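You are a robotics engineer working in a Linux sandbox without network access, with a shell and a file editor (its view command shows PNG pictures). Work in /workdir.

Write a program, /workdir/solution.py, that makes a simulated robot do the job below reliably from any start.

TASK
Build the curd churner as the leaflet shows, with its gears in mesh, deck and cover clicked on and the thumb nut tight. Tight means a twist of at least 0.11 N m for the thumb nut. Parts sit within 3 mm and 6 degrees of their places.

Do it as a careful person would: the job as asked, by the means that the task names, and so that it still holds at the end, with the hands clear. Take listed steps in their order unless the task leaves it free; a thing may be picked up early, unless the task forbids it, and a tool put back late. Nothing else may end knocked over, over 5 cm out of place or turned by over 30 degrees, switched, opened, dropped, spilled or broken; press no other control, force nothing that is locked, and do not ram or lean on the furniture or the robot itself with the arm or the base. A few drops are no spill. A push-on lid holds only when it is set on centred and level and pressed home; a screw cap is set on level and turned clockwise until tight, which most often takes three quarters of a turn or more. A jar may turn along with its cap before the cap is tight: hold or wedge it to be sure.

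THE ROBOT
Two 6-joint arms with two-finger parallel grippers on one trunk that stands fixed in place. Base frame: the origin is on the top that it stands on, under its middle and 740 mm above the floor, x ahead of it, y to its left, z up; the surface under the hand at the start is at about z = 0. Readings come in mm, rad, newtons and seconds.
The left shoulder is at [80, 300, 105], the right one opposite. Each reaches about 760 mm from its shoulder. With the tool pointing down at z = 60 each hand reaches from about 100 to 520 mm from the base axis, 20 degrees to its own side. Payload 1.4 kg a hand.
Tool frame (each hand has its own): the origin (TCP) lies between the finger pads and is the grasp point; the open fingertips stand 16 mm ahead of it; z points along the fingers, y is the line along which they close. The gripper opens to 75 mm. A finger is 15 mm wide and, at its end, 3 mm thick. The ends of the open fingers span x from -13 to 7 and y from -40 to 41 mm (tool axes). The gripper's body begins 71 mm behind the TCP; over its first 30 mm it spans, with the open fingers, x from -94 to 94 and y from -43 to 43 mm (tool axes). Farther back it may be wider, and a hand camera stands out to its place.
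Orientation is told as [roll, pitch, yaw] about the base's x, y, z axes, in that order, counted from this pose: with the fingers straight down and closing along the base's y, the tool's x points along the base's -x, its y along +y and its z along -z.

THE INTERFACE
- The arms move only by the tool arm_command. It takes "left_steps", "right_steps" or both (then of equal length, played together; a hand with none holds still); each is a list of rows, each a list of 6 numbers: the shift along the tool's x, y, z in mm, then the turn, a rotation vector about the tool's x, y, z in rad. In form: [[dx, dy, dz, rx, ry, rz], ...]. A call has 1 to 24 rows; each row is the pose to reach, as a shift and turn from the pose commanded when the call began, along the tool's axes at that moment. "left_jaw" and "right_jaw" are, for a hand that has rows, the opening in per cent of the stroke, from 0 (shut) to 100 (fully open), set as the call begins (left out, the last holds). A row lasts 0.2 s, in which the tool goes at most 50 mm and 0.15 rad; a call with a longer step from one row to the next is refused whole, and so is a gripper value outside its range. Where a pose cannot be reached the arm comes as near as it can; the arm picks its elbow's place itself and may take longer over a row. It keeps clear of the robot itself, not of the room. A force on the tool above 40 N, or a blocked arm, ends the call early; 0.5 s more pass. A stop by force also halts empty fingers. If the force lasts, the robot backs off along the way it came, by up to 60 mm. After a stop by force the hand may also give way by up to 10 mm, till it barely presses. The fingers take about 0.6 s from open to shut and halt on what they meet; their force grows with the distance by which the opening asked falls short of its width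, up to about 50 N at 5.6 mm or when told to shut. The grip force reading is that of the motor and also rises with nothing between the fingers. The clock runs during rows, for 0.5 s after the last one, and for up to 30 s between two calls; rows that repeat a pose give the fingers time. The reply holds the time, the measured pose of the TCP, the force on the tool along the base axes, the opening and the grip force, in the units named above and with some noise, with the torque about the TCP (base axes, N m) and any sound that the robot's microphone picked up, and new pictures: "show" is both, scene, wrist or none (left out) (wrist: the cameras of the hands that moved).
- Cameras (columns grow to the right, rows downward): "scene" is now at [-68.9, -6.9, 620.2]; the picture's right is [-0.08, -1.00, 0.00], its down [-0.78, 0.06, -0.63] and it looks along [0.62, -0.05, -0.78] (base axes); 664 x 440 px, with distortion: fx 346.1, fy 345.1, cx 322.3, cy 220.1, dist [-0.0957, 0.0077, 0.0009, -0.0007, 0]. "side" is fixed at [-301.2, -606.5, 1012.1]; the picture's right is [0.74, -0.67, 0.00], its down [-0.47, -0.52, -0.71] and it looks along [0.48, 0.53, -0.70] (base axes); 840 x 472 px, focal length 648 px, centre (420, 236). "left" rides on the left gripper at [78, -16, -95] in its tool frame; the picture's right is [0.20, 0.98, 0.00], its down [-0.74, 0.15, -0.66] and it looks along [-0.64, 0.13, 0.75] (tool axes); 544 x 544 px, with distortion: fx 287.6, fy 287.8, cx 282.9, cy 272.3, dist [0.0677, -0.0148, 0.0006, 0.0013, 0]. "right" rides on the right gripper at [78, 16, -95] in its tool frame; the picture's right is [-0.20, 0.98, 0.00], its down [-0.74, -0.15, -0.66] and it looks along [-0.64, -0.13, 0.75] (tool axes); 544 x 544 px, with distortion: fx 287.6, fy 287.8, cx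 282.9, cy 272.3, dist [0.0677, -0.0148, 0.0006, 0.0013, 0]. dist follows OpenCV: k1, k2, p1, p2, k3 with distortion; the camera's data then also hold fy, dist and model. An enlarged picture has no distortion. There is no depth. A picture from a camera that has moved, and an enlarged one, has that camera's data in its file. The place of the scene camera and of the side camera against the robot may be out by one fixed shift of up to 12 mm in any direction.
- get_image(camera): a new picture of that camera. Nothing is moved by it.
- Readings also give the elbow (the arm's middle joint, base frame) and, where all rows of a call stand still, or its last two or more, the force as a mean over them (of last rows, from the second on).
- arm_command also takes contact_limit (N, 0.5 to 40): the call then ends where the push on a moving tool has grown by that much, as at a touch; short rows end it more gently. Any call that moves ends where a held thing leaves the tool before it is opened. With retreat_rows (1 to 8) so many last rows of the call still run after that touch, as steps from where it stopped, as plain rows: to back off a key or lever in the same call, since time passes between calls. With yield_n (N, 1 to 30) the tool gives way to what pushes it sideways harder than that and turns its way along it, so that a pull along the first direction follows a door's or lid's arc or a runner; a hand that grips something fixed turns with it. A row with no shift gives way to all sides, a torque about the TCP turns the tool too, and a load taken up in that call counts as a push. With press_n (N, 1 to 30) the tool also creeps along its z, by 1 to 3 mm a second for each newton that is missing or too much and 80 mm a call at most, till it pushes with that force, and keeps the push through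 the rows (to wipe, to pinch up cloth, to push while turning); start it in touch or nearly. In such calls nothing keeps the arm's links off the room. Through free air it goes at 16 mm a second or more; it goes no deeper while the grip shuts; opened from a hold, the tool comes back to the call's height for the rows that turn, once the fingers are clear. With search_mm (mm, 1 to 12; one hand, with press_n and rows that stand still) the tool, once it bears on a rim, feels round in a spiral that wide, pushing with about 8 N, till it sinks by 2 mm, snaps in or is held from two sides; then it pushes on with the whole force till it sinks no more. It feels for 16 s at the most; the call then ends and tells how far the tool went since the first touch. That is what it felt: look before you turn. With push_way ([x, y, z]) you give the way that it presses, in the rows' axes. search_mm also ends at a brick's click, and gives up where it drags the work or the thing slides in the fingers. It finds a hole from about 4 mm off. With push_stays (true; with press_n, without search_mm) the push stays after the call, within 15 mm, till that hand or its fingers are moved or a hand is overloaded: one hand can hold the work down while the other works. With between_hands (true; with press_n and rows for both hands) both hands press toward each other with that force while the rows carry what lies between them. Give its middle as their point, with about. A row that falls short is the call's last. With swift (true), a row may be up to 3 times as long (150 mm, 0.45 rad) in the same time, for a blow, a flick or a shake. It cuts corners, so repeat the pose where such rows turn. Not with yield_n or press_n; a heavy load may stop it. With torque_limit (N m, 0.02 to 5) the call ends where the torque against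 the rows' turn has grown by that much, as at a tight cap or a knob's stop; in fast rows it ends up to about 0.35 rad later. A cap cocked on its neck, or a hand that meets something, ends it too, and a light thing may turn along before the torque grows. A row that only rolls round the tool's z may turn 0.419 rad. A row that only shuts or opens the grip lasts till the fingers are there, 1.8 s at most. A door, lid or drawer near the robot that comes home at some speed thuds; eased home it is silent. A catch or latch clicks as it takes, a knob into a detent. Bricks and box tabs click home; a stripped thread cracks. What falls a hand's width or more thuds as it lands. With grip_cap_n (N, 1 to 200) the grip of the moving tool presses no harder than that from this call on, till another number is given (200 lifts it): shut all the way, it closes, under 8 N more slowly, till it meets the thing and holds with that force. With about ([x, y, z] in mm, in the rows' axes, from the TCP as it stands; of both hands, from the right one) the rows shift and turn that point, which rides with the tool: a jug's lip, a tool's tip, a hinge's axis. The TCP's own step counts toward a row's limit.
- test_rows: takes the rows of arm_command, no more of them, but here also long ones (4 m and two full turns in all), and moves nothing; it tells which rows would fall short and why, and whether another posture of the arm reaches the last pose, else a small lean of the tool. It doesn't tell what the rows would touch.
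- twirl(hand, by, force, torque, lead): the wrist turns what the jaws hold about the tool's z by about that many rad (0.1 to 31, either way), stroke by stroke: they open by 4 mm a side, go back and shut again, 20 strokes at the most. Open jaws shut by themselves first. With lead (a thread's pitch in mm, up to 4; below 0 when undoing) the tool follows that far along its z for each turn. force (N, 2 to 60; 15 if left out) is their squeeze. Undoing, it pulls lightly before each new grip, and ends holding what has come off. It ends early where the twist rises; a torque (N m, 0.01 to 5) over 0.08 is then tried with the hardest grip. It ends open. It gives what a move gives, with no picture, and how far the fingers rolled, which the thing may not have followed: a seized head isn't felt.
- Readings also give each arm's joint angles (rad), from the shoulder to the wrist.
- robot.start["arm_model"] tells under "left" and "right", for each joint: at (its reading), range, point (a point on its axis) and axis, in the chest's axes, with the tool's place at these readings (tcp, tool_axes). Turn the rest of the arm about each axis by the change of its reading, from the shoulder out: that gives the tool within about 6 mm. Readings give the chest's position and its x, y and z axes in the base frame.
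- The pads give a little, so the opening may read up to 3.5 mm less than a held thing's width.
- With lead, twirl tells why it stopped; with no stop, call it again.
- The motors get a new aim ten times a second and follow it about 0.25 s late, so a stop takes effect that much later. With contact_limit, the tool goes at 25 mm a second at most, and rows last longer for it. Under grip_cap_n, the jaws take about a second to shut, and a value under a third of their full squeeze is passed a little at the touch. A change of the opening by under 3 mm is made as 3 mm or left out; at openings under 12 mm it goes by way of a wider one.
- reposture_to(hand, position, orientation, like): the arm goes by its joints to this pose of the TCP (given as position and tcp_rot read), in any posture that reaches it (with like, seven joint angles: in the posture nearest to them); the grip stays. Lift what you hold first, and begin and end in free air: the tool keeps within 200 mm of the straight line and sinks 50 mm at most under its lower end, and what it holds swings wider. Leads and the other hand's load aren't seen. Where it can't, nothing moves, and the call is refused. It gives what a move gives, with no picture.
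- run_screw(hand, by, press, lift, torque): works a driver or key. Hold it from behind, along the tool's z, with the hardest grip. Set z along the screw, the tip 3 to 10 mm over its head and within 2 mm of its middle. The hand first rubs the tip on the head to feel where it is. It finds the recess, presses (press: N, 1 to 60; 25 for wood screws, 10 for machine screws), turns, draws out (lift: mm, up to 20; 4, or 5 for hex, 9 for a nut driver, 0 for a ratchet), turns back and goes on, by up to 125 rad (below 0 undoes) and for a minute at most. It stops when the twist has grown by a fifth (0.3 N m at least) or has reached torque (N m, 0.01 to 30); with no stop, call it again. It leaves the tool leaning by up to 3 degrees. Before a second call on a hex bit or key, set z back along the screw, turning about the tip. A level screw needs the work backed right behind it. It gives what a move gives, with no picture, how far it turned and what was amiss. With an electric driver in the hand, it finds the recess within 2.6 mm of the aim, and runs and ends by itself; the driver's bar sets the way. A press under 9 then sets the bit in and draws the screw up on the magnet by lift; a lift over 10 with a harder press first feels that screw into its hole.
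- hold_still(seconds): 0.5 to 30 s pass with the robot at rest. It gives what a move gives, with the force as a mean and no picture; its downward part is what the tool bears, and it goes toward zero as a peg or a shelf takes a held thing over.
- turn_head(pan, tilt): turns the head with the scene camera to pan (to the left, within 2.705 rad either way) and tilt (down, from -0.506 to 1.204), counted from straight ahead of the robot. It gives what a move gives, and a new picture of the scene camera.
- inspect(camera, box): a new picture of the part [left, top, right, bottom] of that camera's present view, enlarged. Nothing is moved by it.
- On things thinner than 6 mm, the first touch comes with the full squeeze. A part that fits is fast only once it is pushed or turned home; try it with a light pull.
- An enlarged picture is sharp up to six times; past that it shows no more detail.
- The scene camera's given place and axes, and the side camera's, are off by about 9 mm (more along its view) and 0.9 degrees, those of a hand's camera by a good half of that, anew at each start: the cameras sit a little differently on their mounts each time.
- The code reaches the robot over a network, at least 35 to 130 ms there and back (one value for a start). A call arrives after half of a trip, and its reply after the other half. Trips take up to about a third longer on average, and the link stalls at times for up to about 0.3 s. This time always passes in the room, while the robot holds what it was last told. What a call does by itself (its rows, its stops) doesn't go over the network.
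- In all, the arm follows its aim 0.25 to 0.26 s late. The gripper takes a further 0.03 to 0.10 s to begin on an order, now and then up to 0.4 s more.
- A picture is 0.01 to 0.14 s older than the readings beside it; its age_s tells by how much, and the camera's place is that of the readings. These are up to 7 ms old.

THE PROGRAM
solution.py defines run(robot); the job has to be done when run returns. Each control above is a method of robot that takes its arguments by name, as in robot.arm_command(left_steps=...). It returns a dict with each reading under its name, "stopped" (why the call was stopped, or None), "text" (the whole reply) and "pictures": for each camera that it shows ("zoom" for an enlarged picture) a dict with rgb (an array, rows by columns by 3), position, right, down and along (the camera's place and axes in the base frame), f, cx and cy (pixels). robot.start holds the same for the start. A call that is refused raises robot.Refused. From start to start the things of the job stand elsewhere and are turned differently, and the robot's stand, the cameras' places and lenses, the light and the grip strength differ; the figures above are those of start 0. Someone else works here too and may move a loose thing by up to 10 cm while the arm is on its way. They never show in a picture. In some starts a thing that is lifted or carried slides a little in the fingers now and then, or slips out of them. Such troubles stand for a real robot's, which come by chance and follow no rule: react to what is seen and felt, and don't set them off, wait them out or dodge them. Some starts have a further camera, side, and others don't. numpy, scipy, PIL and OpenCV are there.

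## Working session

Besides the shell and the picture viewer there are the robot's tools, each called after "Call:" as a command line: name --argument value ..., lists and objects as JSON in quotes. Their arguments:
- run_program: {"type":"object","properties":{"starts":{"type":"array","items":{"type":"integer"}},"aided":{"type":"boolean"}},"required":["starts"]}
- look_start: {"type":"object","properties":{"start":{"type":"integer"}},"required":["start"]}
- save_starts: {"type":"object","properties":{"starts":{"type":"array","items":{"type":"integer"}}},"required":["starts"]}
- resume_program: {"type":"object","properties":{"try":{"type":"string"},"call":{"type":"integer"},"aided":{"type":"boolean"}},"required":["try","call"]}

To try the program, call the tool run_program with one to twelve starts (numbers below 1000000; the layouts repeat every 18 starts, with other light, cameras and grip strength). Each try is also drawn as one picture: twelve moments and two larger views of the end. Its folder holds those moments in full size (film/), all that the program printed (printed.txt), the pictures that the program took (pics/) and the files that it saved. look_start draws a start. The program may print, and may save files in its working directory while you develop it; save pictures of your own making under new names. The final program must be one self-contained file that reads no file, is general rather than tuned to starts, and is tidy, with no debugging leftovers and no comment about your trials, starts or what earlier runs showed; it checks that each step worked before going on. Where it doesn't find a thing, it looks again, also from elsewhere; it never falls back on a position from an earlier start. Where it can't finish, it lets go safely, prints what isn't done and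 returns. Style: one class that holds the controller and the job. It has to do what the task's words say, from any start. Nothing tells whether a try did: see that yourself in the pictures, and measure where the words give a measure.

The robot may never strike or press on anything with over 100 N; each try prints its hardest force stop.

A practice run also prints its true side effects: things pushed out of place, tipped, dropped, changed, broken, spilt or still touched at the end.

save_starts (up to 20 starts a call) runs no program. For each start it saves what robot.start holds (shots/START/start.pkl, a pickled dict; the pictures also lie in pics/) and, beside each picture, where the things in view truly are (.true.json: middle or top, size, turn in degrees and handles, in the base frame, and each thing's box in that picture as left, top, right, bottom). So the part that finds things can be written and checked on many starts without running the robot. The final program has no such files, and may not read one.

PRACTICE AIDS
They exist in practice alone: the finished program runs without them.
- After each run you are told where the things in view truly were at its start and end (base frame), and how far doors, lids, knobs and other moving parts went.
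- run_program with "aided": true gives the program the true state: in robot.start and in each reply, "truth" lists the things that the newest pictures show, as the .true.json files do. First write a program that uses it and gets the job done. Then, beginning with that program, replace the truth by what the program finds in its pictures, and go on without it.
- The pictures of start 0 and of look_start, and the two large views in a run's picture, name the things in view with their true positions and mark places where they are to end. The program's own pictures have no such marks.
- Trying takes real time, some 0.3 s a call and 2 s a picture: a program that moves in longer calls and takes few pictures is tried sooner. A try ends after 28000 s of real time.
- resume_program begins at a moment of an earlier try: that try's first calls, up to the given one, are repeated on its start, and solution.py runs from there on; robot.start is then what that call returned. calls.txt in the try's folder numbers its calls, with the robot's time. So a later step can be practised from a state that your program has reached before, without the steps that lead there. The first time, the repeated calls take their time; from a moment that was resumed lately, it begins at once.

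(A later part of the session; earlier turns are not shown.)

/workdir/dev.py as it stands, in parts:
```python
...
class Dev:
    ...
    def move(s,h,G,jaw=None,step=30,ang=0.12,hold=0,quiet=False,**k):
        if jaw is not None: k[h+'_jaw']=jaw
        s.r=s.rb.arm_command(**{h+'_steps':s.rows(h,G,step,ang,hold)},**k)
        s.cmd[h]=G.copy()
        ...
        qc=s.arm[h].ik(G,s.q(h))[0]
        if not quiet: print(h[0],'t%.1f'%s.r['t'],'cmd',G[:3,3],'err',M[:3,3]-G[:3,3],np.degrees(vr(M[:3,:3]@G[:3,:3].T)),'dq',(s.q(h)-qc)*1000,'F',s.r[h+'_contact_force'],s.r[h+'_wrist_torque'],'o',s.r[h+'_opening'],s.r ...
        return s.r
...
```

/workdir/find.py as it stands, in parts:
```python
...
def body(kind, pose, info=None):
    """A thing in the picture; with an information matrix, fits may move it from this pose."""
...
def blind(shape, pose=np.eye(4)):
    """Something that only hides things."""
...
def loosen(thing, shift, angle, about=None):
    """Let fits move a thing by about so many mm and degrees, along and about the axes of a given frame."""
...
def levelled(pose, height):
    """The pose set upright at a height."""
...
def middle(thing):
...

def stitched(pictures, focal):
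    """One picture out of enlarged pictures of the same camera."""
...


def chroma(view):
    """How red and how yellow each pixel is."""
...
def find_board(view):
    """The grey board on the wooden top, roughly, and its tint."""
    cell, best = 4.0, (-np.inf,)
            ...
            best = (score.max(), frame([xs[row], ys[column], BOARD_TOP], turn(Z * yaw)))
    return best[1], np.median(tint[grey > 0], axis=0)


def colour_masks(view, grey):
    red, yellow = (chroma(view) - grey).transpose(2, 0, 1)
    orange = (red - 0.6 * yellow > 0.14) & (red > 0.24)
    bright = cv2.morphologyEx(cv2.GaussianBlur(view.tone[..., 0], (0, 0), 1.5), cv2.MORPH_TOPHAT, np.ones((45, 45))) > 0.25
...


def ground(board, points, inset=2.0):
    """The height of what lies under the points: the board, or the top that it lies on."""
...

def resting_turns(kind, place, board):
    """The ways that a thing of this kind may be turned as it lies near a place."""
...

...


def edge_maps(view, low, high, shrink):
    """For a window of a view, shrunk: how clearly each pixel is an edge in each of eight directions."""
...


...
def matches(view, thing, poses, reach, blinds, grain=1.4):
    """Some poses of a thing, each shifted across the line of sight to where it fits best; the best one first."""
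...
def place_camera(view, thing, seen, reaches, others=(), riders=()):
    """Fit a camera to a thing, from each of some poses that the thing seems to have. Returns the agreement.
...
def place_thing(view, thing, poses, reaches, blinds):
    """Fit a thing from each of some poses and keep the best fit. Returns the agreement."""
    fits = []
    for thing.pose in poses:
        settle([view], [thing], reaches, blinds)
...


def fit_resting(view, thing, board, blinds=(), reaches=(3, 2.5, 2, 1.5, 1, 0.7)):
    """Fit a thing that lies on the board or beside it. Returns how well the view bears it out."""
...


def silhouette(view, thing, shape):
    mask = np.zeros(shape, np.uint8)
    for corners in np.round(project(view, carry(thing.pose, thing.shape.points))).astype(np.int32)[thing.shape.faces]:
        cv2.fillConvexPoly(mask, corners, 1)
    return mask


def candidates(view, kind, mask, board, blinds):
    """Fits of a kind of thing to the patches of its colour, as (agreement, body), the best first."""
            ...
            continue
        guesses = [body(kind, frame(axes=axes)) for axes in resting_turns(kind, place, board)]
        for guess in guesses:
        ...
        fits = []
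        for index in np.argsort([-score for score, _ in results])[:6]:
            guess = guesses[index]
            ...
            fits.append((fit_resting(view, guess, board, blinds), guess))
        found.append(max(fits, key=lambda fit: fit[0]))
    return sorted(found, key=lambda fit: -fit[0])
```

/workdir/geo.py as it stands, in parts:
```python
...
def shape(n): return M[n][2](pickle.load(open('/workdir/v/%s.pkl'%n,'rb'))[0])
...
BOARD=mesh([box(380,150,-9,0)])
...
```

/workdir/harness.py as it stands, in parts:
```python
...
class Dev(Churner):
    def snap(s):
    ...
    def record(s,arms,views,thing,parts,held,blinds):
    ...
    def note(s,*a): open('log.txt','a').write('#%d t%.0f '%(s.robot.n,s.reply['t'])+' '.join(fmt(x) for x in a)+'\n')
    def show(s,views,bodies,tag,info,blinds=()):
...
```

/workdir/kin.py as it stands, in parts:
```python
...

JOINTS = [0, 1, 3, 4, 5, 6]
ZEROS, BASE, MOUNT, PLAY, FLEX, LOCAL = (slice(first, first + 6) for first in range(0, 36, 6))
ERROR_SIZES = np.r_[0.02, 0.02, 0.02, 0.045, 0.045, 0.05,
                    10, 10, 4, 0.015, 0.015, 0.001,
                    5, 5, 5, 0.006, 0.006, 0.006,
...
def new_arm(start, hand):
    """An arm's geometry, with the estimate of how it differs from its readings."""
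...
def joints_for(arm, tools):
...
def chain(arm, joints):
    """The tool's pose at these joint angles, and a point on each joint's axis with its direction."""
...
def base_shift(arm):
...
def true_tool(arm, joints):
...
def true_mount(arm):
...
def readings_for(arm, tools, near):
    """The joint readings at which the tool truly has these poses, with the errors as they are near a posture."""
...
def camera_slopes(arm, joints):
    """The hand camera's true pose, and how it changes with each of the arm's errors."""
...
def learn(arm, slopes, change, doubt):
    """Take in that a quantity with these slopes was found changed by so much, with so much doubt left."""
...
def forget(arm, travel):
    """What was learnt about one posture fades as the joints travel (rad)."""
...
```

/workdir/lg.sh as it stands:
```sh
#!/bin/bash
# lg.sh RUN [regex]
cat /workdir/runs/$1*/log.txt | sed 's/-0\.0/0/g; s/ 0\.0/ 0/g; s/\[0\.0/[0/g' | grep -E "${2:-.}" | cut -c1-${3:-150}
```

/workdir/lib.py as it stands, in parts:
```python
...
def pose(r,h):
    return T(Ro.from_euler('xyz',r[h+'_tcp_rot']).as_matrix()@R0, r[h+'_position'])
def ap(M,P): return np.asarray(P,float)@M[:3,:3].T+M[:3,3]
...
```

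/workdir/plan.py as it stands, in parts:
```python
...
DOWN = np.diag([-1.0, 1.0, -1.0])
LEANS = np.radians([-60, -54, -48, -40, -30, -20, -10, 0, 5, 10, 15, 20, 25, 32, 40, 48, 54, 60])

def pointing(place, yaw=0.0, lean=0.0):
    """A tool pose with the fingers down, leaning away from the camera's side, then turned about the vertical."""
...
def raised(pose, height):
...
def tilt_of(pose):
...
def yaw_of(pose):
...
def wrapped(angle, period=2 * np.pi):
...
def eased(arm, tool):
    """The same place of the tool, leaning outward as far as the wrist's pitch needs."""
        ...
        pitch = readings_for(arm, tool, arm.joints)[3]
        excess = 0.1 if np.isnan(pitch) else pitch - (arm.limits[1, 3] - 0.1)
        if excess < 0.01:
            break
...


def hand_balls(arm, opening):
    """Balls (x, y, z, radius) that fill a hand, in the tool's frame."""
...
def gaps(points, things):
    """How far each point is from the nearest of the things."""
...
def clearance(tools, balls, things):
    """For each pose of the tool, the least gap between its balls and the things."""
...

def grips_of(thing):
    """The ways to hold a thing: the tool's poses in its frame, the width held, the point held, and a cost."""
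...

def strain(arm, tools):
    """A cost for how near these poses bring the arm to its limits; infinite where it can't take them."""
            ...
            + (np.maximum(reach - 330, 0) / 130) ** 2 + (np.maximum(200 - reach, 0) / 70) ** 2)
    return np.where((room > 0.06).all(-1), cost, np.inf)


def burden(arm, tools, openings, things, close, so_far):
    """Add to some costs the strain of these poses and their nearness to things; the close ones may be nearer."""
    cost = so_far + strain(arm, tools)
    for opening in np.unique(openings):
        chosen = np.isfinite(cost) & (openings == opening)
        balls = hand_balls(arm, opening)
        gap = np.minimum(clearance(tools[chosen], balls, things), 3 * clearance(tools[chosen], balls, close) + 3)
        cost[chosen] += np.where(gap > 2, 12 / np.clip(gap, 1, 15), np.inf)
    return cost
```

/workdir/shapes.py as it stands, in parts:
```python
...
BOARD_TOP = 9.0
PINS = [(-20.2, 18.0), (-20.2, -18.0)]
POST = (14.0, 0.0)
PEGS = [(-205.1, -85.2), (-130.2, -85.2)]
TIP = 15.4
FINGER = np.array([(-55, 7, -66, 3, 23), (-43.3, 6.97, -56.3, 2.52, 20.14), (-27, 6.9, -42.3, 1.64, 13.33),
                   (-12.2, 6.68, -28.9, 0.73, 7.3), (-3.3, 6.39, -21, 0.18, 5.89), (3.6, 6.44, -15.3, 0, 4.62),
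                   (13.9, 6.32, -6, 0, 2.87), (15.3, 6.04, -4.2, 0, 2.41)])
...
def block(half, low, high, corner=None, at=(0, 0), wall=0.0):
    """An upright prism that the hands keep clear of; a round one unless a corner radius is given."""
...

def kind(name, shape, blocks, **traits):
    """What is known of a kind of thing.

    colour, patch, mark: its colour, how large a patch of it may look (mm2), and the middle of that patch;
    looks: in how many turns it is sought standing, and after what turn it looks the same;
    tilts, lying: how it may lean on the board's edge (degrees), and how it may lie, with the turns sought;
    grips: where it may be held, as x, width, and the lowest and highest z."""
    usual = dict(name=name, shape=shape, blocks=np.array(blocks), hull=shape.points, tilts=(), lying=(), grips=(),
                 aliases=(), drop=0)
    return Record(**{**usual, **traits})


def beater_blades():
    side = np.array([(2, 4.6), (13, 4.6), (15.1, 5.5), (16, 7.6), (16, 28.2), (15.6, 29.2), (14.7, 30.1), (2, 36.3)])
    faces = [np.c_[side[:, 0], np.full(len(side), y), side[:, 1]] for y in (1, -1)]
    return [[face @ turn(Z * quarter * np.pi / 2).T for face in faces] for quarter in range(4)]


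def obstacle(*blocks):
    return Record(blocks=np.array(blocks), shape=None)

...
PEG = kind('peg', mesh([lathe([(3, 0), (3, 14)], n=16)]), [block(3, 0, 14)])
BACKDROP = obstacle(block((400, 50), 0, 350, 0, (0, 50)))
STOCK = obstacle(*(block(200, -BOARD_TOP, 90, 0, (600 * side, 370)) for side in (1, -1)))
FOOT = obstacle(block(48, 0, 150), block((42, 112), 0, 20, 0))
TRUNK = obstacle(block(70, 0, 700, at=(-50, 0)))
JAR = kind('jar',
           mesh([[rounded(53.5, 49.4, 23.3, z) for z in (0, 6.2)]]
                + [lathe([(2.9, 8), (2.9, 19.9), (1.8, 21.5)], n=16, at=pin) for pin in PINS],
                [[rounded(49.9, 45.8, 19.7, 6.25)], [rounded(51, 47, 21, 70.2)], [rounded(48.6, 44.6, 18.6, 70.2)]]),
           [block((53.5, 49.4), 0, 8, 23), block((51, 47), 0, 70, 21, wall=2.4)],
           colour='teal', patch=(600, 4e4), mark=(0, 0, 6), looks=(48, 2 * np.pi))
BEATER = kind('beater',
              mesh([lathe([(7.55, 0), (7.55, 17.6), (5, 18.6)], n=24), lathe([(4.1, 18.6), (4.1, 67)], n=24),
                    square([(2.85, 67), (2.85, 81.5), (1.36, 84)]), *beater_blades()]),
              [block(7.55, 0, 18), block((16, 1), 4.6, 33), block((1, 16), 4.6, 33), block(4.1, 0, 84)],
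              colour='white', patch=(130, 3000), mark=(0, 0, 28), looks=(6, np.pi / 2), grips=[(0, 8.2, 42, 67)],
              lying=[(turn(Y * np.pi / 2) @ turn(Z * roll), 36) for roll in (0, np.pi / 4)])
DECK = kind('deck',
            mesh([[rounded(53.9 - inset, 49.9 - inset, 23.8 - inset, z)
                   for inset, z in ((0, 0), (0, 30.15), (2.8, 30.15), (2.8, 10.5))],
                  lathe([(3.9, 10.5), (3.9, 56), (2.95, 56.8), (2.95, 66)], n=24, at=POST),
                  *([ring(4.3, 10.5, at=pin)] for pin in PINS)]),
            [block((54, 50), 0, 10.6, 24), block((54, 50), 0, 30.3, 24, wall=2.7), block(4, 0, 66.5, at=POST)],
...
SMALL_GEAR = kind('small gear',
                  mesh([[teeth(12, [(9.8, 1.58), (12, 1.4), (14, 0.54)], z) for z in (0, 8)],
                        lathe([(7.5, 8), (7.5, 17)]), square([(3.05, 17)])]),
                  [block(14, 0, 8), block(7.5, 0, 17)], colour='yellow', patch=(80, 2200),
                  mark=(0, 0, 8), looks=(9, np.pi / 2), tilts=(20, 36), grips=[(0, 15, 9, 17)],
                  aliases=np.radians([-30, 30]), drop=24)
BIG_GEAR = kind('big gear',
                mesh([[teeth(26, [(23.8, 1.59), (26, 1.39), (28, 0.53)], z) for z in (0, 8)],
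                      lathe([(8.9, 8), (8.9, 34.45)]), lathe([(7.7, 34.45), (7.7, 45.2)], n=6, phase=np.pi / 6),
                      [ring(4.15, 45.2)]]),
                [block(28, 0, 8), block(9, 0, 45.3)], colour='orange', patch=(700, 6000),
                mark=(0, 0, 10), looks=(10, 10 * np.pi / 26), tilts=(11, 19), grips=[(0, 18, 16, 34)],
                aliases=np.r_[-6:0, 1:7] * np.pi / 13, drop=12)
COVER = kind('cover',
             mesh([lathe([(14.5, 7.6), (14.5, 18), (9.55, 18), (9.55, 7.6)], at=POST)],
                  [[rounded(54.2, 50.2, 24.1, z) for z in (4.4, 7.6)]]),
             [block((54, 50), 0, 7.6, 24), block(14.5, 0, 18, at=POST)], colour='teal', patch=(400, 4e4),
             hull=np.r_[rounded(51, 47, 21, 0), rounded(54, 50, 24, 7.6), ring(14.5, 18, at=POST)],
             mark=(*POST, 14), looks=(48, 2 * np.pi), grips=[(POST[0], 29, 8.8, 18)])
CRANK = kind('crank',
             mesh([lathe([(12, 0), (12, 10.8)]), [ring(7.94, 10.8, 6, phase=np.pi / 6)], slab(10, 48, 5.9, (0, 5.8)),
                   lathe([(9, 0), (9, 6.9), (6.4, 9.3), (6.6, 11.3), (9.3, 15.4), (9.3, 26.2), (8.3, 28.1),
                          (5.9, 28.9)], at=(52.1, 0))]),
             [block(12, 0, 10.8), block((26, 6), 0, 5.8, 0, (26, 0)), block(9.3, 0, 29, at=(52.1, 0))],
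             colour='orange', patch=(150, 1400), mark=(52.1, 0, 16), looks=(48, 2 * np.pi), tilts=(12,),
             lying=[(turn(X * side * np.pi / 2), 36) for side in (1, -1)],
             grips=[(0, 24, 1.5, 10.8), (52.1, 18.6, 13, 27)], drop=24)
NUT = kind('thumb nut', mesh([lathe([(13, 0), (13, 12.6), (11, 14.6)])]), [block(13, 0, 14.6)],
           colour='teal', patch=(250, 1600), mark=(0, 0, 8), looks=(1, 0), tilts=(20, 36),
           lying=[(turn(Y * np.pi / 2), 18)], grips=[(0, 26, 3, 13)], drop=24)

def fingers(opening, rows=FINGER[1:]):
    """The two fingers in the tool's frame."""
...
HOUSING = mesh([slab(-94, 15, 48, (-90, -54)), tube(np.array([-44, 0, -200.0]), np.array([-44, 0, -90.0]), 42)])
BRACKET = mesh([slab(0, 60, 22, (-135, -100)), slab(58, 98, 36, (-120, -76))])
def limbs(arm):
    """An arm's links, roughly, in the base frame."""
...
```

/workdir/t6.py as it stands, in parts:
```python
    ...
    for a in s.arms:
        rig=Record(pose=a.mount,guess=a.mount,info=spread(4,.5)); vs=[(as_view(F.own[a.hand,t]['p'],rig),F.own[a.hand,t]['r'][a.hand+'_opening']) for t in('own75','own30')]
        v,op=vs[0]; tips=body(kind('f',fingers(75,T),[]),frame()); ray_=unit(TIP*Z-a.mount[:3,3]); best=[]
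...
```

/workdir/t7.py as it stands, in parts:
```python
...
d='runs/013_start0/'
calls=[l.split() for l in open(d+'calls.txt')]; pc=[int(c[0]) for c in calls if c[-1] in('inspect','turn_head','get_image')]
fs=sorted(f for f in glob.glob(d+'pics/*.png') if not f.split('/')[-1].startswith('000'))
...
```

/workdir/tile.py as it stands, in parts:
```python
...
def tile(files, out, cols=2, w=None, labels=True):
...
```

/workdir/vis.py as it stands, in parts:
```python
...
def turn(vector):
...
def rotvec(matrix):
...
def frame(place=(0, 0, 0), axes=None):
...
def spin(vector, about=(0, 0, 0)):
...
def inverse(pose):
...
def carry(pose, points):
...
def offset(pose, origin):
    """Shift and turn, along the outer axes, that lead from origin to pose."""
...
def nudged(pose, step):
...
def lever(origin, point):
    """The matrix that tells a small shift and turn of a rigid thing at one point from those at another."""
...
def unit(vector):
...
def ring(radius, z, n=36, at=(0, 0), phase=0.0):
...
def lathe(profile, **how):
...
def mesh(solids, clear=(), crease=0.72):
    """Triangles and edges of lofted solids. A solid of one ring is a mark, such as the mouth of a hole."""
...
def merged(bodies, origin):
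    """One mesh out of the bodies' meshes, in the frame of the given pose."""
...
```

View /workdir/v/a.png

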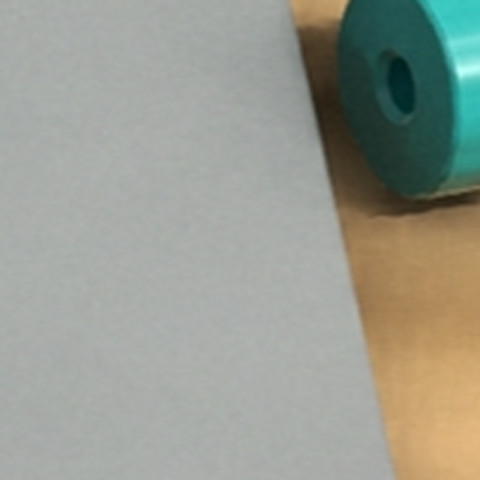

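```bash
cd /workdir; cp job.py job_v1.py; cp plan.py plan_v1.py; cp shapes.py shapes_v1.py; cp find.py find_v1.py; python - <<'E'
s=open('shapes.py').read()
a=s.index('def kind(name'); b=s.index('def beater_blades')
s=s[:a]+'''def kind(name, shape, blocks, **traits):
    """What is known of a kind of thing. Angles are in degrees.

    colour, patch, mark: its colour, how large a patch of it may look (mm2), and the middle of that patch;
    looks: in how many turns it is sought standing, and after what turn it looks the same;
    tilts, lying, fallen: how it may lean on the board's edge, how it may lie, and how else after a fall;
    aliases: poses that are easily mistaken for its own; drop: from what tilt it rights itself when let go;
    grips, rough: where it may be held, as x, width, lowest and highest z; the rough ones only to turn it over."""
    usual = dict(name=name, shape=shape, blocks=np.array(blocks), hull=shape.points, tilts=(), lying=(), fallen=(),
                 aliases=(), drop=0, grips=(), rough=())
    return Record(**{**usual, **traits})


def tipped(axis, *angles):
    return [turn(axis * np.radians(angle)) for angle in angles]


'''+s[b:]
s=s.replace("looks=(48, 2 * np.pi)","looks=(48, 360)").replace("looks=(6, np.pi / 2)","looks=(6, 90)").replace("looks=(9, np.pi / 2)","looks=(9, 90)").replace("looks=(10, 10 * np.pi / 26)","looks=(10, 1800 / 26)")
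s=s.replace("lying=[(turn(Y * np.pi / 2) @ turn(Z * roll), 36) for roll in (0, np.pi / 4)])","lying=[turn(Y * np.pi / 2) @ roll for roll in tipped(Z, 0, 45)])")
s=s.replace("aliases=np.radians([-30, 30]), drop=24)","rough=[(0, 27.5, 0, 8)], fallen=tipped(Y, 90, 126, 180), drop=45,\n                  aliases=[frame(axes=axes) for axes in tipped(Z, -30, 30)])")
s=s.replace("aliases=np.r_[-6:0, 1:7] * np.pi / 13, drop=12)","rough=[(0, 55.5, 0, 8)], fallen=tipped(Y, 119, 180), drop=45,\n                aliases=[spin(Z * teeth * np.pi / 13) for teeth in range(-6, 7) if teeth])")
s=s.replace("lying=[(turn(X * side * np.pi / 2), 36) for side in (1, -1)],","lying=tipped(X, 90, -90), fallen=[turn(X * np.pi) @ turn(Y * 0.31)],")
s=s.replace("(52.1, 18.6, 13, 27)], drop=24)","(52.1, 18.6, 13, 27)], drop=30)")
s=s.replace("""NUT = kind('thumb nut', mesh([lathe([(13, 0), (13, 12.6), (11, 14.6)])]), [block(13, 0, 14.6)],""","""NUT = kind('thumb nut', mesh([lathe([(13, 0), (13, 12.6), (11, 14.6)]), [ring(4.3, 0)[::-1]]]), [block(13, 0, 14.6)],""")
s=s.replace("lying=[(turn(Y * np.pi / 2), 18)], grips=[(0, 26, 3, 13)], drop=24)","lying=tipped(Y, 90), aliases=[spin(X * np.pi, Z * 7.3)], grips=[(0, 26, 3, 13)], drop=45)")
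s=s.replace("looks=(48, 360), grips=[(POST[0], 7.9, 30, 57)])","looks=(48, 360), grips=[(POST[0], 7.9, 30, 57)],\n            drop=45)")
s=s.replace("grips=[(POST[0], 29, 8.8, 18)])","grips=[(POST[0], 29, 8.8, 18)], drop=45)")
s=s.replace("TRUNK = obstacle(","UNKNOWN = obstacle(block((380, 180), 0, 135, 0))\nTRUNK = obstacle(")
s=s.replace("""def obstacle(*blocks):
    return Record(blocks=np.array(blocks), shape=None)""","""def obstacle(*blocks):
    return Record(blocks=np.array(blocks), shape=None)""")
open('shapes.py','w').write(s)

s=open('find.py').read()
a=s.index('def resting_turns'); b=s.index('def edge_maps')
s=s[:a]+'''def resting_turns(kind, place, board, fallen):
    """The ways that a thing of this kind may be turned as it lies near a place."""
    def around(count, period=360):
        return tipped(Z, *np.arange(count) * period / count)

    upright = around(*kind.looks)
    turns = upright + [axes @ lying for lying in [*kind.lying, *(kind.fallen if fallen else ())] for axes in around(36)]
    local = carry(inverse(board.pose), place)
    for axis, half in ((0, 380), (1, 150)):
        if abs(abs(local[axis]) - half) < 1.5 * np.abs(kind.shape.points[:, :2]).max() + 5:
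            edge = np.cross(Z, board.pose[:3, axis]) * np.sign(local[axis])
            turns += [tilt @ axes for tilt in tipped(edge, *kind.tilts) for axes in upright]
    return turns


'''+s[b:]
s=s.replace("def candidates(view, kind, mask, board, blinds):","def candidates(view, kind, mask, board, blinds, fallen):").replace("resting_turns(kind, place, board)]","resting_turns(kind, place, board, fallen)]")
open('find.py','w').write(s)

s=open('plan.py').read()
a=s.index('def grips_of'); b=s.index('def strain')
s=s[:a]+'''def grips_of(thing, fine):
    """The ways to hold a thing from above: the tool's poses in its frame, the width and the point held, and a cost.

    The fine ones are those with which it can be put into its seat."""
    rows, level = [], np.arctan2(thing.pose[2, 1], thing.pose[2, 0])
    for rank, (x, width, low, high) in enumerate([*thing.kind.grips, *(() if fine else thing.kind.rough)]):
        for lean in FINE_LEANS if fine else np.radians(np.arange(-180, 180, 6)):
            dip, half, along = 5.5 * abs(np.sin(lean)), min(high - low, 22) / 2, np.cos(lean)
            for depth in {np.clip((half - dip) / max(abs(along), 0.5), 3, most) for most in (11, 6)} if fine else (3, 7):
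                height = max(high - half, low + dip + depth * along) if along > -0.5 else high - half
                pinch = np.array([x, 0, min(height, high - 1)])
                cost = 2 * rank + 0.1 * (half - depth) + 1.5 * fine * lean ** 2
                for yaw in level + np.arange(24) * np.pi / 12:
                    pose = pointing(pinch, yaw, lean) @ frame(Z * (depth - TIP))
                    slope, down = thing.pose[2, :3] @ pose[:3, 1:3]
                    if down < -0.45 and abs(slope) < (0.5 if fine else 0.1):
                        rows.append((pose, width, pinch, cost + 3 * (1 + down) + 5 * slope ** 2))
    poses, widths, pinches, costs = (np.array([row[column] for row in rows]) for column in range(4))
    return Record(poses=poses.reshape(-1, 4, 4), widths=widths, pinches=pinches, costs=costs)


def resting_poses(thing, spot, lean):
    """Poses of a thing tipped to a lean from the upright, turned in all ways, that touch the board at a spot."""
    tilt, hull, poses = tilt_of(thing.pose), thing.kind.hull, []
    headings = [thing.pose[:3, 2] * [1, 1, 0] + 1e-6 * X] if tilt < 2.9 else [X, Y, -X, -Y]
    for heading in headings:
        axes = turn(unit(np.cross(Z, heading)) * (lean - tilt)) @ thing.pose[:3, :3]
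        points = hull @ axes.T
        foot = np.r_[(points.min(0) + points.max(0))[:2] / 2, points[:, 2].min()]
        poses += [frame(spot, yaw) @ frame(-foot, axes) for yaw in tipped(Z, *range(0, 360, 20))]
    return np.array(poses)


'''+s[b:]
s=s.replace("LEANS = np.radians([-60, -54, -48, -40, -30, -20, -10, 0, 5, 10, 15, 20, 25, 32, 40, 48, 54, 60])","FINE_LEANS = np.radians([-40, -30, -20, -10, 0, 5, 10, 15, 20, 25, 32, 40])")
open('plan.py','w').write(s)
E
sed -n 78,125p shapes.py
```

```text
                  *([ring(4.3, 10.5, at=pin)] for pin in PINS)]),
            [block((54, 50), 0, 10.6, 24), block((54, 50), 0, 30.3, 24, wall=2.7), block(4, 0, 66.5, at=POST)],
            colour='teal', patch=(3000, 4e4), mark=(0, 0, 15), looks=(48, 360), grips=[(POST[0], 7.9, 30, 57)],
            drop=45)
SMALL_GEAR = kind('small gear',
                  mesh([[teeth(12, [(9.8, 1.58), (12, 1.4), (14, 0.54)], z) for z in (0, 8)],
                        lathe([(7.5, 8), (7.5, 17)]), square([(3.05, 17)])]),
                  [block(14, 0, 8), block(7.5, 0, 17)], colour='yellow', patch=(80, 2200),
                  mark=(0, 0, 8), looks=(9, 90), tilts=(20, 36), grips=[(0, 15, 9, 17)],
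                  rough=[(0, 27.5, 0, 8)], fallen=tipped(Y, 90, 126, 180), drop=45,
                  aliases=[frame(axes=axes) for axes in tipped(Z, -30, 30)])
BIG_GEAR = kind('big gear',
                mesh([[teeth(26, [(23.8, 1.59), (26, 1.39), (28, 0.53)], z) for z in (0, 8)],
                      lathe([(8.9, 8), (8.9, 34.45)]), lathe([(7.7, 34.45), (7.7, 45.2)], n=6, phase=np.pi / 6),
                      [ring(4.15, 45.2)]]),
                [block(28, 0, 8), block(9, 0, 45.3)], colour='orange', patch=(700, 6000),
                mark=(0, 0, 10), looks=(10, 1800 / 26), tilts=(11, 19), grips=[(0, 18, 16, 34)],
                rough=[(0, 55.5, 0, 8)], fallen=tipped(Y, 119, 180), drop=45,
                aliases=[spin(Z * teeth * np.pi / 13) for teeth in range(-6, 7) if teeth])
COVER = kind('cover',
             mesh([lathe([(14.5, 7.6), (14.5, 18), (9.55, 18), (9.55, 7.6)], at=POST)],
                  [[rounded(54.2, 50.2, 24.1, z) for z in (4.4, 7.6)]]),
             [block((54, 50), 0, 7.6, 24), block(14.5, 0, 18, at=POST)], colour='teal', patch=(400, 4e4),
             hull=np.r_[rounded(51, 47, 21, 0), rounded(54, 50, 24, 7.6), ring(14.5, 18, at=POST)],
             mark=(*POST, 14), looks=(48, 360), grips=[(POST[0], 29, 8.8, 18)], drop=45)
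CRANK = kind('crank',
             mesh([lathe([(12, 0), (12, 10.8)]), [ring(7.94, 10.8, 6, phase=np.pi / 6)], slab(10, 48, 5.9, (0, 5.8)),
                   lathe([(9, 0), (9, 6.9), (6.4, 9.3), (6.6, 11.3), (9.3, 15.4), (9.3, 26.2), (8.3, 28.1),
                          (5.9, 28.9)], at=(52.1, 0))]),
             [block(12, 0, 10.8), block((26, 6), 0, 5.8, 0, (26, 0)), block(9.3, 0, 29, at=(52.1, 0))],
             colour='orange', patch=(150, 1400), mark=(52.1, 0, 16), looks=(48, 360), tilts=(12,),
             lying=tipped(X, 90, -90), fallen=[turn(X * np.pi) @ turn(Y * 0.31)],
             grips=[(0, 24, 1.5, 10.8), (52.1, 18.6, 13, 27)], drop=30)
NUT = kind('thumb nut', mesh([lathe([(13, 0), (13, 12.6), (11, 14.6)]), [ring(4.3, 0)[::-1]]]), [block(13, 0, 14.6)],
           colour='teal', patch=(250, 1600), mark=(0, 0, 8), looks=(1, 0), tilts=(20, 36),
           lying=tipped(Y, 90), aliases=[spin(X * np.pi, Z * 7.3)], grips=[(0, 26, 3, 13)], drop=45)


def fingers(opening, rows=FINGER[1:]):
    """The two fingers in the tool's frame."""
    rings = [np.array([[near, opening / 2 + inner, z], [near, opening / 2 + outer, z],
                       [far, opening / 2 + outer, z], [far, opening / 2 + inner, z]])
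             for z, near, far, inner, outer in rows]
    return mesh([rings, [(corners * [1, -1, 1])[::-1] for corners in rings]], crease=-2)


def tube(start, end, radius):
    """A round rod between two points."""
```

```bash
cd /workdir; for r in 017 018 023; do ./lg.sh $r ' (grip|seat|look) ' 90 | awk '{k=$4" "$5; s=""; for(i=6;i<=NF;i++){ if ($i ~ /\//) s=s" "$i }; a[k]=a[k] " |" s} END{for(k in a) print k, substr(a[k],1,170)}' | sort; done | cut -c1-200 | head -40
```

```text
grip big  | 88/1281 | 81/1286 | 81/1280 | 81/1285 | 81/1283 | 84/1270 | 84/1282 | 84/1280
grip cover  | 58/628 | 59/623 | 59/622 | 59/627 | 59/627 | 61/618 | 61/604 | 62/604 | 61/606 | 61/605 | 61/603 | 61/611 | 63/596 | 61/603 | 61/602 | 61/601 | 61/601 | 62/602 | 60/60
grip deck  | 65/1054 | 62/1046 | 62/1053 | 62/1056 | 60/1032 | 63/1040 | 63/1030 | 64/1033 | 64/1032 | 64/1030
grip small  | 85/879 | 85/892 | 86/889 | 86/894 | 86/891 | 88/888
look big  | 85/1232 79/434 | 87/1306 77/323
look churner  | 63/190,60/1081 34/472,75/506 78/304,79/529 | 65/180,59/1068 36/521,77/432 77/295,81/526 | 61/239,62/1049 36/523,75/455 74/296,84/525 | 68/175,59/1021 41/361,75/591 78/
look cover  | 56/684 72/137 | 61/660 72/144
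look deck  | 73/975 75/634 | 67/1069 76/552
look small  | 89/983 75/109 | 87/1046 67/32 | 83/878 | 87/1047
grip cover  | 65/646 | 68/640 | 71/639 | 71/639 | 74/620 | 73/625 | 72/619 | 72/632
look churner  | 63/960,68/581 59/932,64/218 76/719,67/258 | 63/951,69/563 59/945,71/332 76/724,73/267 | 64/943,69/558 59/947,71/328 75/719,76/259 | 58/1027,73/548 57/950,71/326 72/735
look cover  | 58/680 63/139 | 64/656 62/138
grip cover  | 69/639 | 71/639 | 72/631 | 74/613
grip crank  | 78/591 | 67/589 | 70/588
grip thumb  | 92/422 | 91/425
look churner  | 60/935,68/566 60/968,51/187 77/716,69/254 | 64/937,69/558 59/956,69/328 74/719,70/262 | 59/886,69/506 59/946,77/322 73/693,76/231 | 59/1043,71/529 56/951,74/319 72/732
look crank  | 80/552 79/216 | 78/589 83/198
look thumb  | 87/507 67/89 | 88/519 82/51
seat big  | 48/1219 51/424 45/406
seat cover  | 65/640 71/462 72/401
seat crank  | 63/550 40/278 52/270
```

```bash
cd /workdir; cat > job.py <<'E'
from plan import *

STIFFNESS = np.array([80, 80, 80, 10, 10, 10.0])
STICTION = np.array([0.0055, 0.011, 0.008, 0.007, 0.0055, 0.0065])
FINE = (2.5, 2, 1.5, 1, 0.8, 0.6, 0.5, 0.4, 0.4)
SOUGHT = (DECK, JAR, BIG_GEAR, CRANK, COVER, NUT, SMALL_GEAR, BEATER)
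THREAD = 6.0  # mm that the nut runs down its post, one a turn
TIGHT = 0.36  # N m, as read; the wrist's own friction makes up to 0.15 of that


def gate(height, mouth=(0, 0, 0), radius=0.0, tilt=0.0, aside=0.0, twist=0.0):
    """A place, so high above its seat, where a part has to find its way onto something.

    Where no chamfer leads it, the hole at mouth (part's frame) is offered tilted and a little aside, so that
    its low edge catches and centres it. With twist, the part is turned to and fro till it drops (degrees)."""
    return Record(height=height, mouth=np.array(mouth, float), radius=radius, tilt=np.radians(tilt), aside=aside,
                  twist=np.radians(twist))


def step(kind, place, over, gates, push, yaws=(0,), stray=0):
    """A step of the leaflet, in the jar's frame.

    over: the height above its seat at which the part is free to move sideways; push: the force that seats it;
    yaws: how it may be turned there; stray: how far it may turn by itself afterwards (degrees)."""
    return Record(kind=kind, place=place, over=over, gates=gates, push=push, yaws=np.radians(yaws),
                  stray=np.radians(stray), clicks=kind is DECK or kind is COVER, part=None, seat=None)


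def leaflet():
    """The steps in their order. The yaws are those at which the gears' teeth fall between each other."""
    sides = [(pin, phase + np.arange(0, 360, 30)) for pin, phase in zip(PINS, (17.24, 12.76))]
    return [*(step(BEATER, (*pin, 7), 69, [gate(14)], 3, yaws, 45) for pin, yaws in sides),
            step(DECK, (0, 0, 64.1), 33, [gate(19.6), gate(6, (0, 0, 0), 62, 2.5, 1.4, 0.7)], 20),
            *(step(SMALL_GEAR, (*pin, 74.6), 24, [gate(15.5, twist=5)], 3, yaws, 15) for pin, yaws in sides),
            step(BIG_GEAR, (*POST, 74.6), 62, [gate(55.5), gate(45.5), gate(8, twist=3)], 3,
                 np.array([0, 4, 9, 13, 17, 22]) * 360 / 26, 30),
            step(COVER, (0, 0, 89.8), 48,
                 [gate(25.6), gate(14.8, (*POST, 4.4), 9, 6.5, 0.9), gate(4.4, (*POST, 0), twist=1.2)], 20),
            step(CRANK, (*POST, 109.05), 28, [gate(10.8, (0, 0, 0), 8, 8, 0.9, 4)], 4, stray=9),
            step(NUT, (*POST, 126), 12, [gate(4.1)], 3, np.arange(0, 360, 15))]


class Trouble(Exception):
    """Something did not go as planned."""


def read_pose(reply, hand):
    return frame(reply[hand + '_position'], Rotation.from_euler('xyz', reply[hand + '_tcp_rot']).as_matrix() @ DOWN)


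class Churner:
    """Builds the churner. Poses are 4 x 4 matrices in mm, in a base frame that is set right by the work board."""

    def __init__(self, robot):
        self.robot, self.reply, self.heard = robot, robot.start, ''
        self.arms = [new_arm(robot.start, hand) for hand in ('left', 'right')]
        self.lenses = dict(robot.start['pictures'])
        for arm in self.arms:
            arm.ordered = read_pose(robot.start, arm.hand)
            arm.mount = inverse(arm.ordered) @ as_view(self.lenses[arm.hand]).read
            arm.joints, arm.sag, arm.stick = joints_for(arm, arm.ordered), np.zeros(6), STICTION.copy()
            arm.side, arm.held, arm.watching = np.sign(arm.points[0, 1]), None, False
        self.steps, self.loose, self.jar, self.board, self.tight = leaflet(), [], None, None, False
        self.take(robot.start)

    # Moving the arms

    def ask(self, control, **arguments):
        try:
            return getattr(self.robot, control)(**arguments)
        except self.robot.Refused as refusal:
            raise Trouble('%s was refused: %s' % (control, refusal))

    def take(self, reply):
        """Take in the readings of a reply."""
        self.reply = reply
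        self.heard += ''.join(line for line in reply['text'].split('\n') if line.startswith('heard'))
        if reply.get('stopped'): self.note('STOPPED', reply['stopped'][:90])  # dev
        if 'heard' in reply['text']: self.note([line for line in reply['text'].split('\n') if line.startswith('heard')][0])  # dev
        for arm in self.arms:
            joints = joints_for(arm, read_pose(reply, arm.hand))
            moved = np.where(np.abs(joints - arm.joints) > 0.003, joints - arm.joints, 0)
            arm.ways = np.where(moved != 0, np.sign(moved), arm.ways)
            forget(arm, np.linalg.norm(moved))
            arm.joints, arm.opening = joints, reply[arm.hand + '_opening']

    def tool(self, arm):
        return true_tool(arm, arm.joints)

    def other(self, arm):
        return self.arms[arm is self.arms[0]]

    def reposture(self, arm, joints):
        """Give the arm an absolute aim, so that its commanded pose is known."""
        goal = chain(arm, np.clip(joints, *(arm.limits + [[0.04], [-0.04]])))[0]
        angles = Rotation.from_matrix(goal[:3, :3] @ DOWN).as_euler('xyz')
        self.take(self.ask('reposture_to', hand=arm.hand, position=goal[:3, 3].tolist(), orientation=angles.tolist()))
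        arm.ordered = goal

    def drive(self, arm, aims, opening=None, **options):
        """Send the joints' aims as rows. Returns whether they ended at the torque asked; other stops are trouble."""
        if not np.isfinite(aims).all():
            raise Trouble('the %s hand cannot reach its goal' % arm.hand)
        poses, longest = [arm.ordered], np.array([45, 0.14]) * (2.5 if options.get('swift') else 1)
        for aim in aims:
            last, step = poses[-1], offset(chain(arm, np.clip(aim, *(arm.limits + [[0.04], [-0.04]])))[0], poses[-1])
            count = int((np.linalg.norm(step.reshape(2, 3), axis=1) / longest).max()) + 1
            poses += [nudged(last, step * part / count) for part in range(1, count + 1)]
        if opening is not None:
            options[arm.hand + '_jaw'] = float(np.clip(opening / 0.75, 0, 100))
        for first in range(1, len(poses), 24):
            steps = [inverse(arm.ordered) @ pose for pose in poses[first:first + 24]]
            options[arm.hand + '_steps'] = [[*step[:3, 3].tolist(), *rotvec(step).tolist()] for step in steps]
            self.take(self.ask('arm_command', **options))
            arm.ordered, why = arm.ordered @ steps[-1], self.reply['stopped']
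            if why:
                arm.ordered = read_pose(self.reply, arm.hand)
                self.reposture(arm, arm.joints + arm.sag)
                if 'torque grew' in why:
                    return True
                raise Trouble(why)
        return False

    def follow(self, arm, path, free=True, pushes=0, **options):
        """Lead the joints' readings along a path, making up for their sag and friction; pushes add to the aims."""
        wanted, ways, aims = arm.joints, np.zeros(6), []
        for joints in path:
            moving = ~(np.abs(joints - wanted) < 0.0012)
            ways = np.where(moving, np.sign(joints - wanted), ways)
            wanted = np.where(moving, joints, wanted)
            aims.append(wanted + arm.sag + ways * arm.stick)
        stopped = self.drive(arm, np.array(aims) + pushes, **options)
        if free:
            short = np.clip(wanted - arm.joints, -0.012, 0.012) * np.abs(ways)
            arm.sag = np.clip(arm.sag + 0.3 * short, -0.05, 0.05)
            arm.stick = np.clip(arm.stick + 0.12 * short * ways, 0.4 * STICTION, 3 * STICTION)
        return stopped

    def swing(self, arm, goal, **options):
        """Move all joints evenly to their goal, easing in and out."""
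        count = int(np.abs((goal - arm.joints) * [1, 1, 1, 0.8, 0.7, 0.6]).max() / 0.055) + 4
        parts = (1 - np.cos(np.linspace(0, np.pi, count + 1)[1:])) / 2
        self.follow(arm, arm.joints + np.outer(parts, goal - arm.joints), **options)

    def glide(self, arm, goal, pace=8.0, **options):
        """Move the tool straight to its true goal, by about so many mm a row, leaning where the wrist needs it."""
        start = self.tool(arm)
        step = offset(goal, start)
        count = int(max(np.linalg.norm(step[:3]), 150 * np.linalg.norm(step[3:])) / pace) + 2
        tools = [eased(arm, nudged(start, step * part)) for part in np.sin(np.linspace(0, np.pi / 2, count + 1)[1:])]
        self.follow(arm, readings_for(arm, np.array(tools), arm.joints), **options)

    def home_in(self, arm, goal, point, allowed=(0.5, 0.5, 1.2, 0.01, 0.01, 0.012), tries=4):
        """Bring the tool to its goal, judged at a point in the tool's frame, by moving as few joints as serve."""
        for _ in range(tries):
            miss = offset(goal @ frame(point), self.tool(arm) @ frame(point)) / allowed
            if np.abs(miss).max() < 1:
                break
            tool, points, axes = chain(arm, arm.joints)
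            slopes = (np.c_[np.cross(axes, carry(tool, point) - points), axes] / allowed).T
            choices = []
            for code in range(1, 64):
                used = slopes * (code >> np.arange(6) & 1)
                step = np.linalg.solve(used.T @ used + 1e-6 * np.eye(6), used.T @ miss)
                if not (np.abs(step[used.any(0)]) < 0.0013).any():
                    choices.append((np.sum((miss - used @ step) ** 2) + np.sum((0.0018 * used) ** 2), code, step))
            if choices:
                self.follow(arm, [arm.joints + min(choices)[2]] * 2)

    def travel(self, arm, goal, opening=None):
        """Go up as far as needed, across, and down to a goal."""
        start, balls = self.tool(arm), hand_balls(arm, max(arm.opening, opening or 0))
        arm.watching = False
        if arm.held is not None:
            hull = arm.held.kind.hull
            hull = carry(arm.grip, hull[::len(hull) // 80 + 1])
            balls = np.r_[balls, np.c_[hull, np.ones(len(hull))]]
        things = self.obstacles(arm.held) + [self.board] + [body(UNKNOWN, self.board.pose)] * bool(self.missing())
        for height in np.arange(min(start[2, 3], goal[2, 3]), 320, 10):
            lifted = [raised(pose, max(0, height - pose[2, 3])) for pose in (start, goal)]
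            ends = readings_for(arm, np.array([eased(arm, pose) for pose in lifted]), arm.joints)
            if np.isnan(ends).any():
                continue
            path = np.linspace(*ends, int(np.abs(ends[1] - ends[0]).max() / 0.04) + 2)
            if clearance(np.array([true_tool(arm, joints) for joints in path]), balls, things).min() > 14:
                break
        else:
            raise Trouble('there is no clear way for the %s hand' % arm.hand)
        if height > start[2, 3]:
            self.glide(arm, lifted[0], 12)
        self.swing(arm, ends[1], opening=opening)
        if height > goal[2, 3]:
            self.glide(arm, goal, 10)

    def park(self, arm):
        """Take a hand out of the way and out of sight."""
        rest = joints_for(arm, pointing([-20, 600 * arm.side, 230], 1.83 * arm.side, 0.45))
        if np.abs(arm.joints - rest).max() > 0.1:
            if self.board is None:
                self.swing(arm, rest)
            else:
                self.travel(arm, true_tool(arm, rest))

    def watch(self, arm):
        """Bring a free hand to where its camera sees the jar from the side."""
        if not arm.watching:
            place = self.jar.pose[:3, 3] + [0, 230 * arm.side, 160]
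            self.travel(arm, eased(arm, pointing(place, -arm.side * np.pi / 2, 0.45)), 75)
            arm.watching = True

    def jaws(self, arm, opening):
        self.drive(arm, [joints_for(arm, arm.ordered)] * 4, opening=opening)

    def press(self, arm, force, point):
        """Push straight down through a point with so many newtons, and ease off again."""
        lead = force * lead_for_push(arm, arm.joints, point)
        lead += arm.stick * np.clip(lead / arm.stick, -1, 1)
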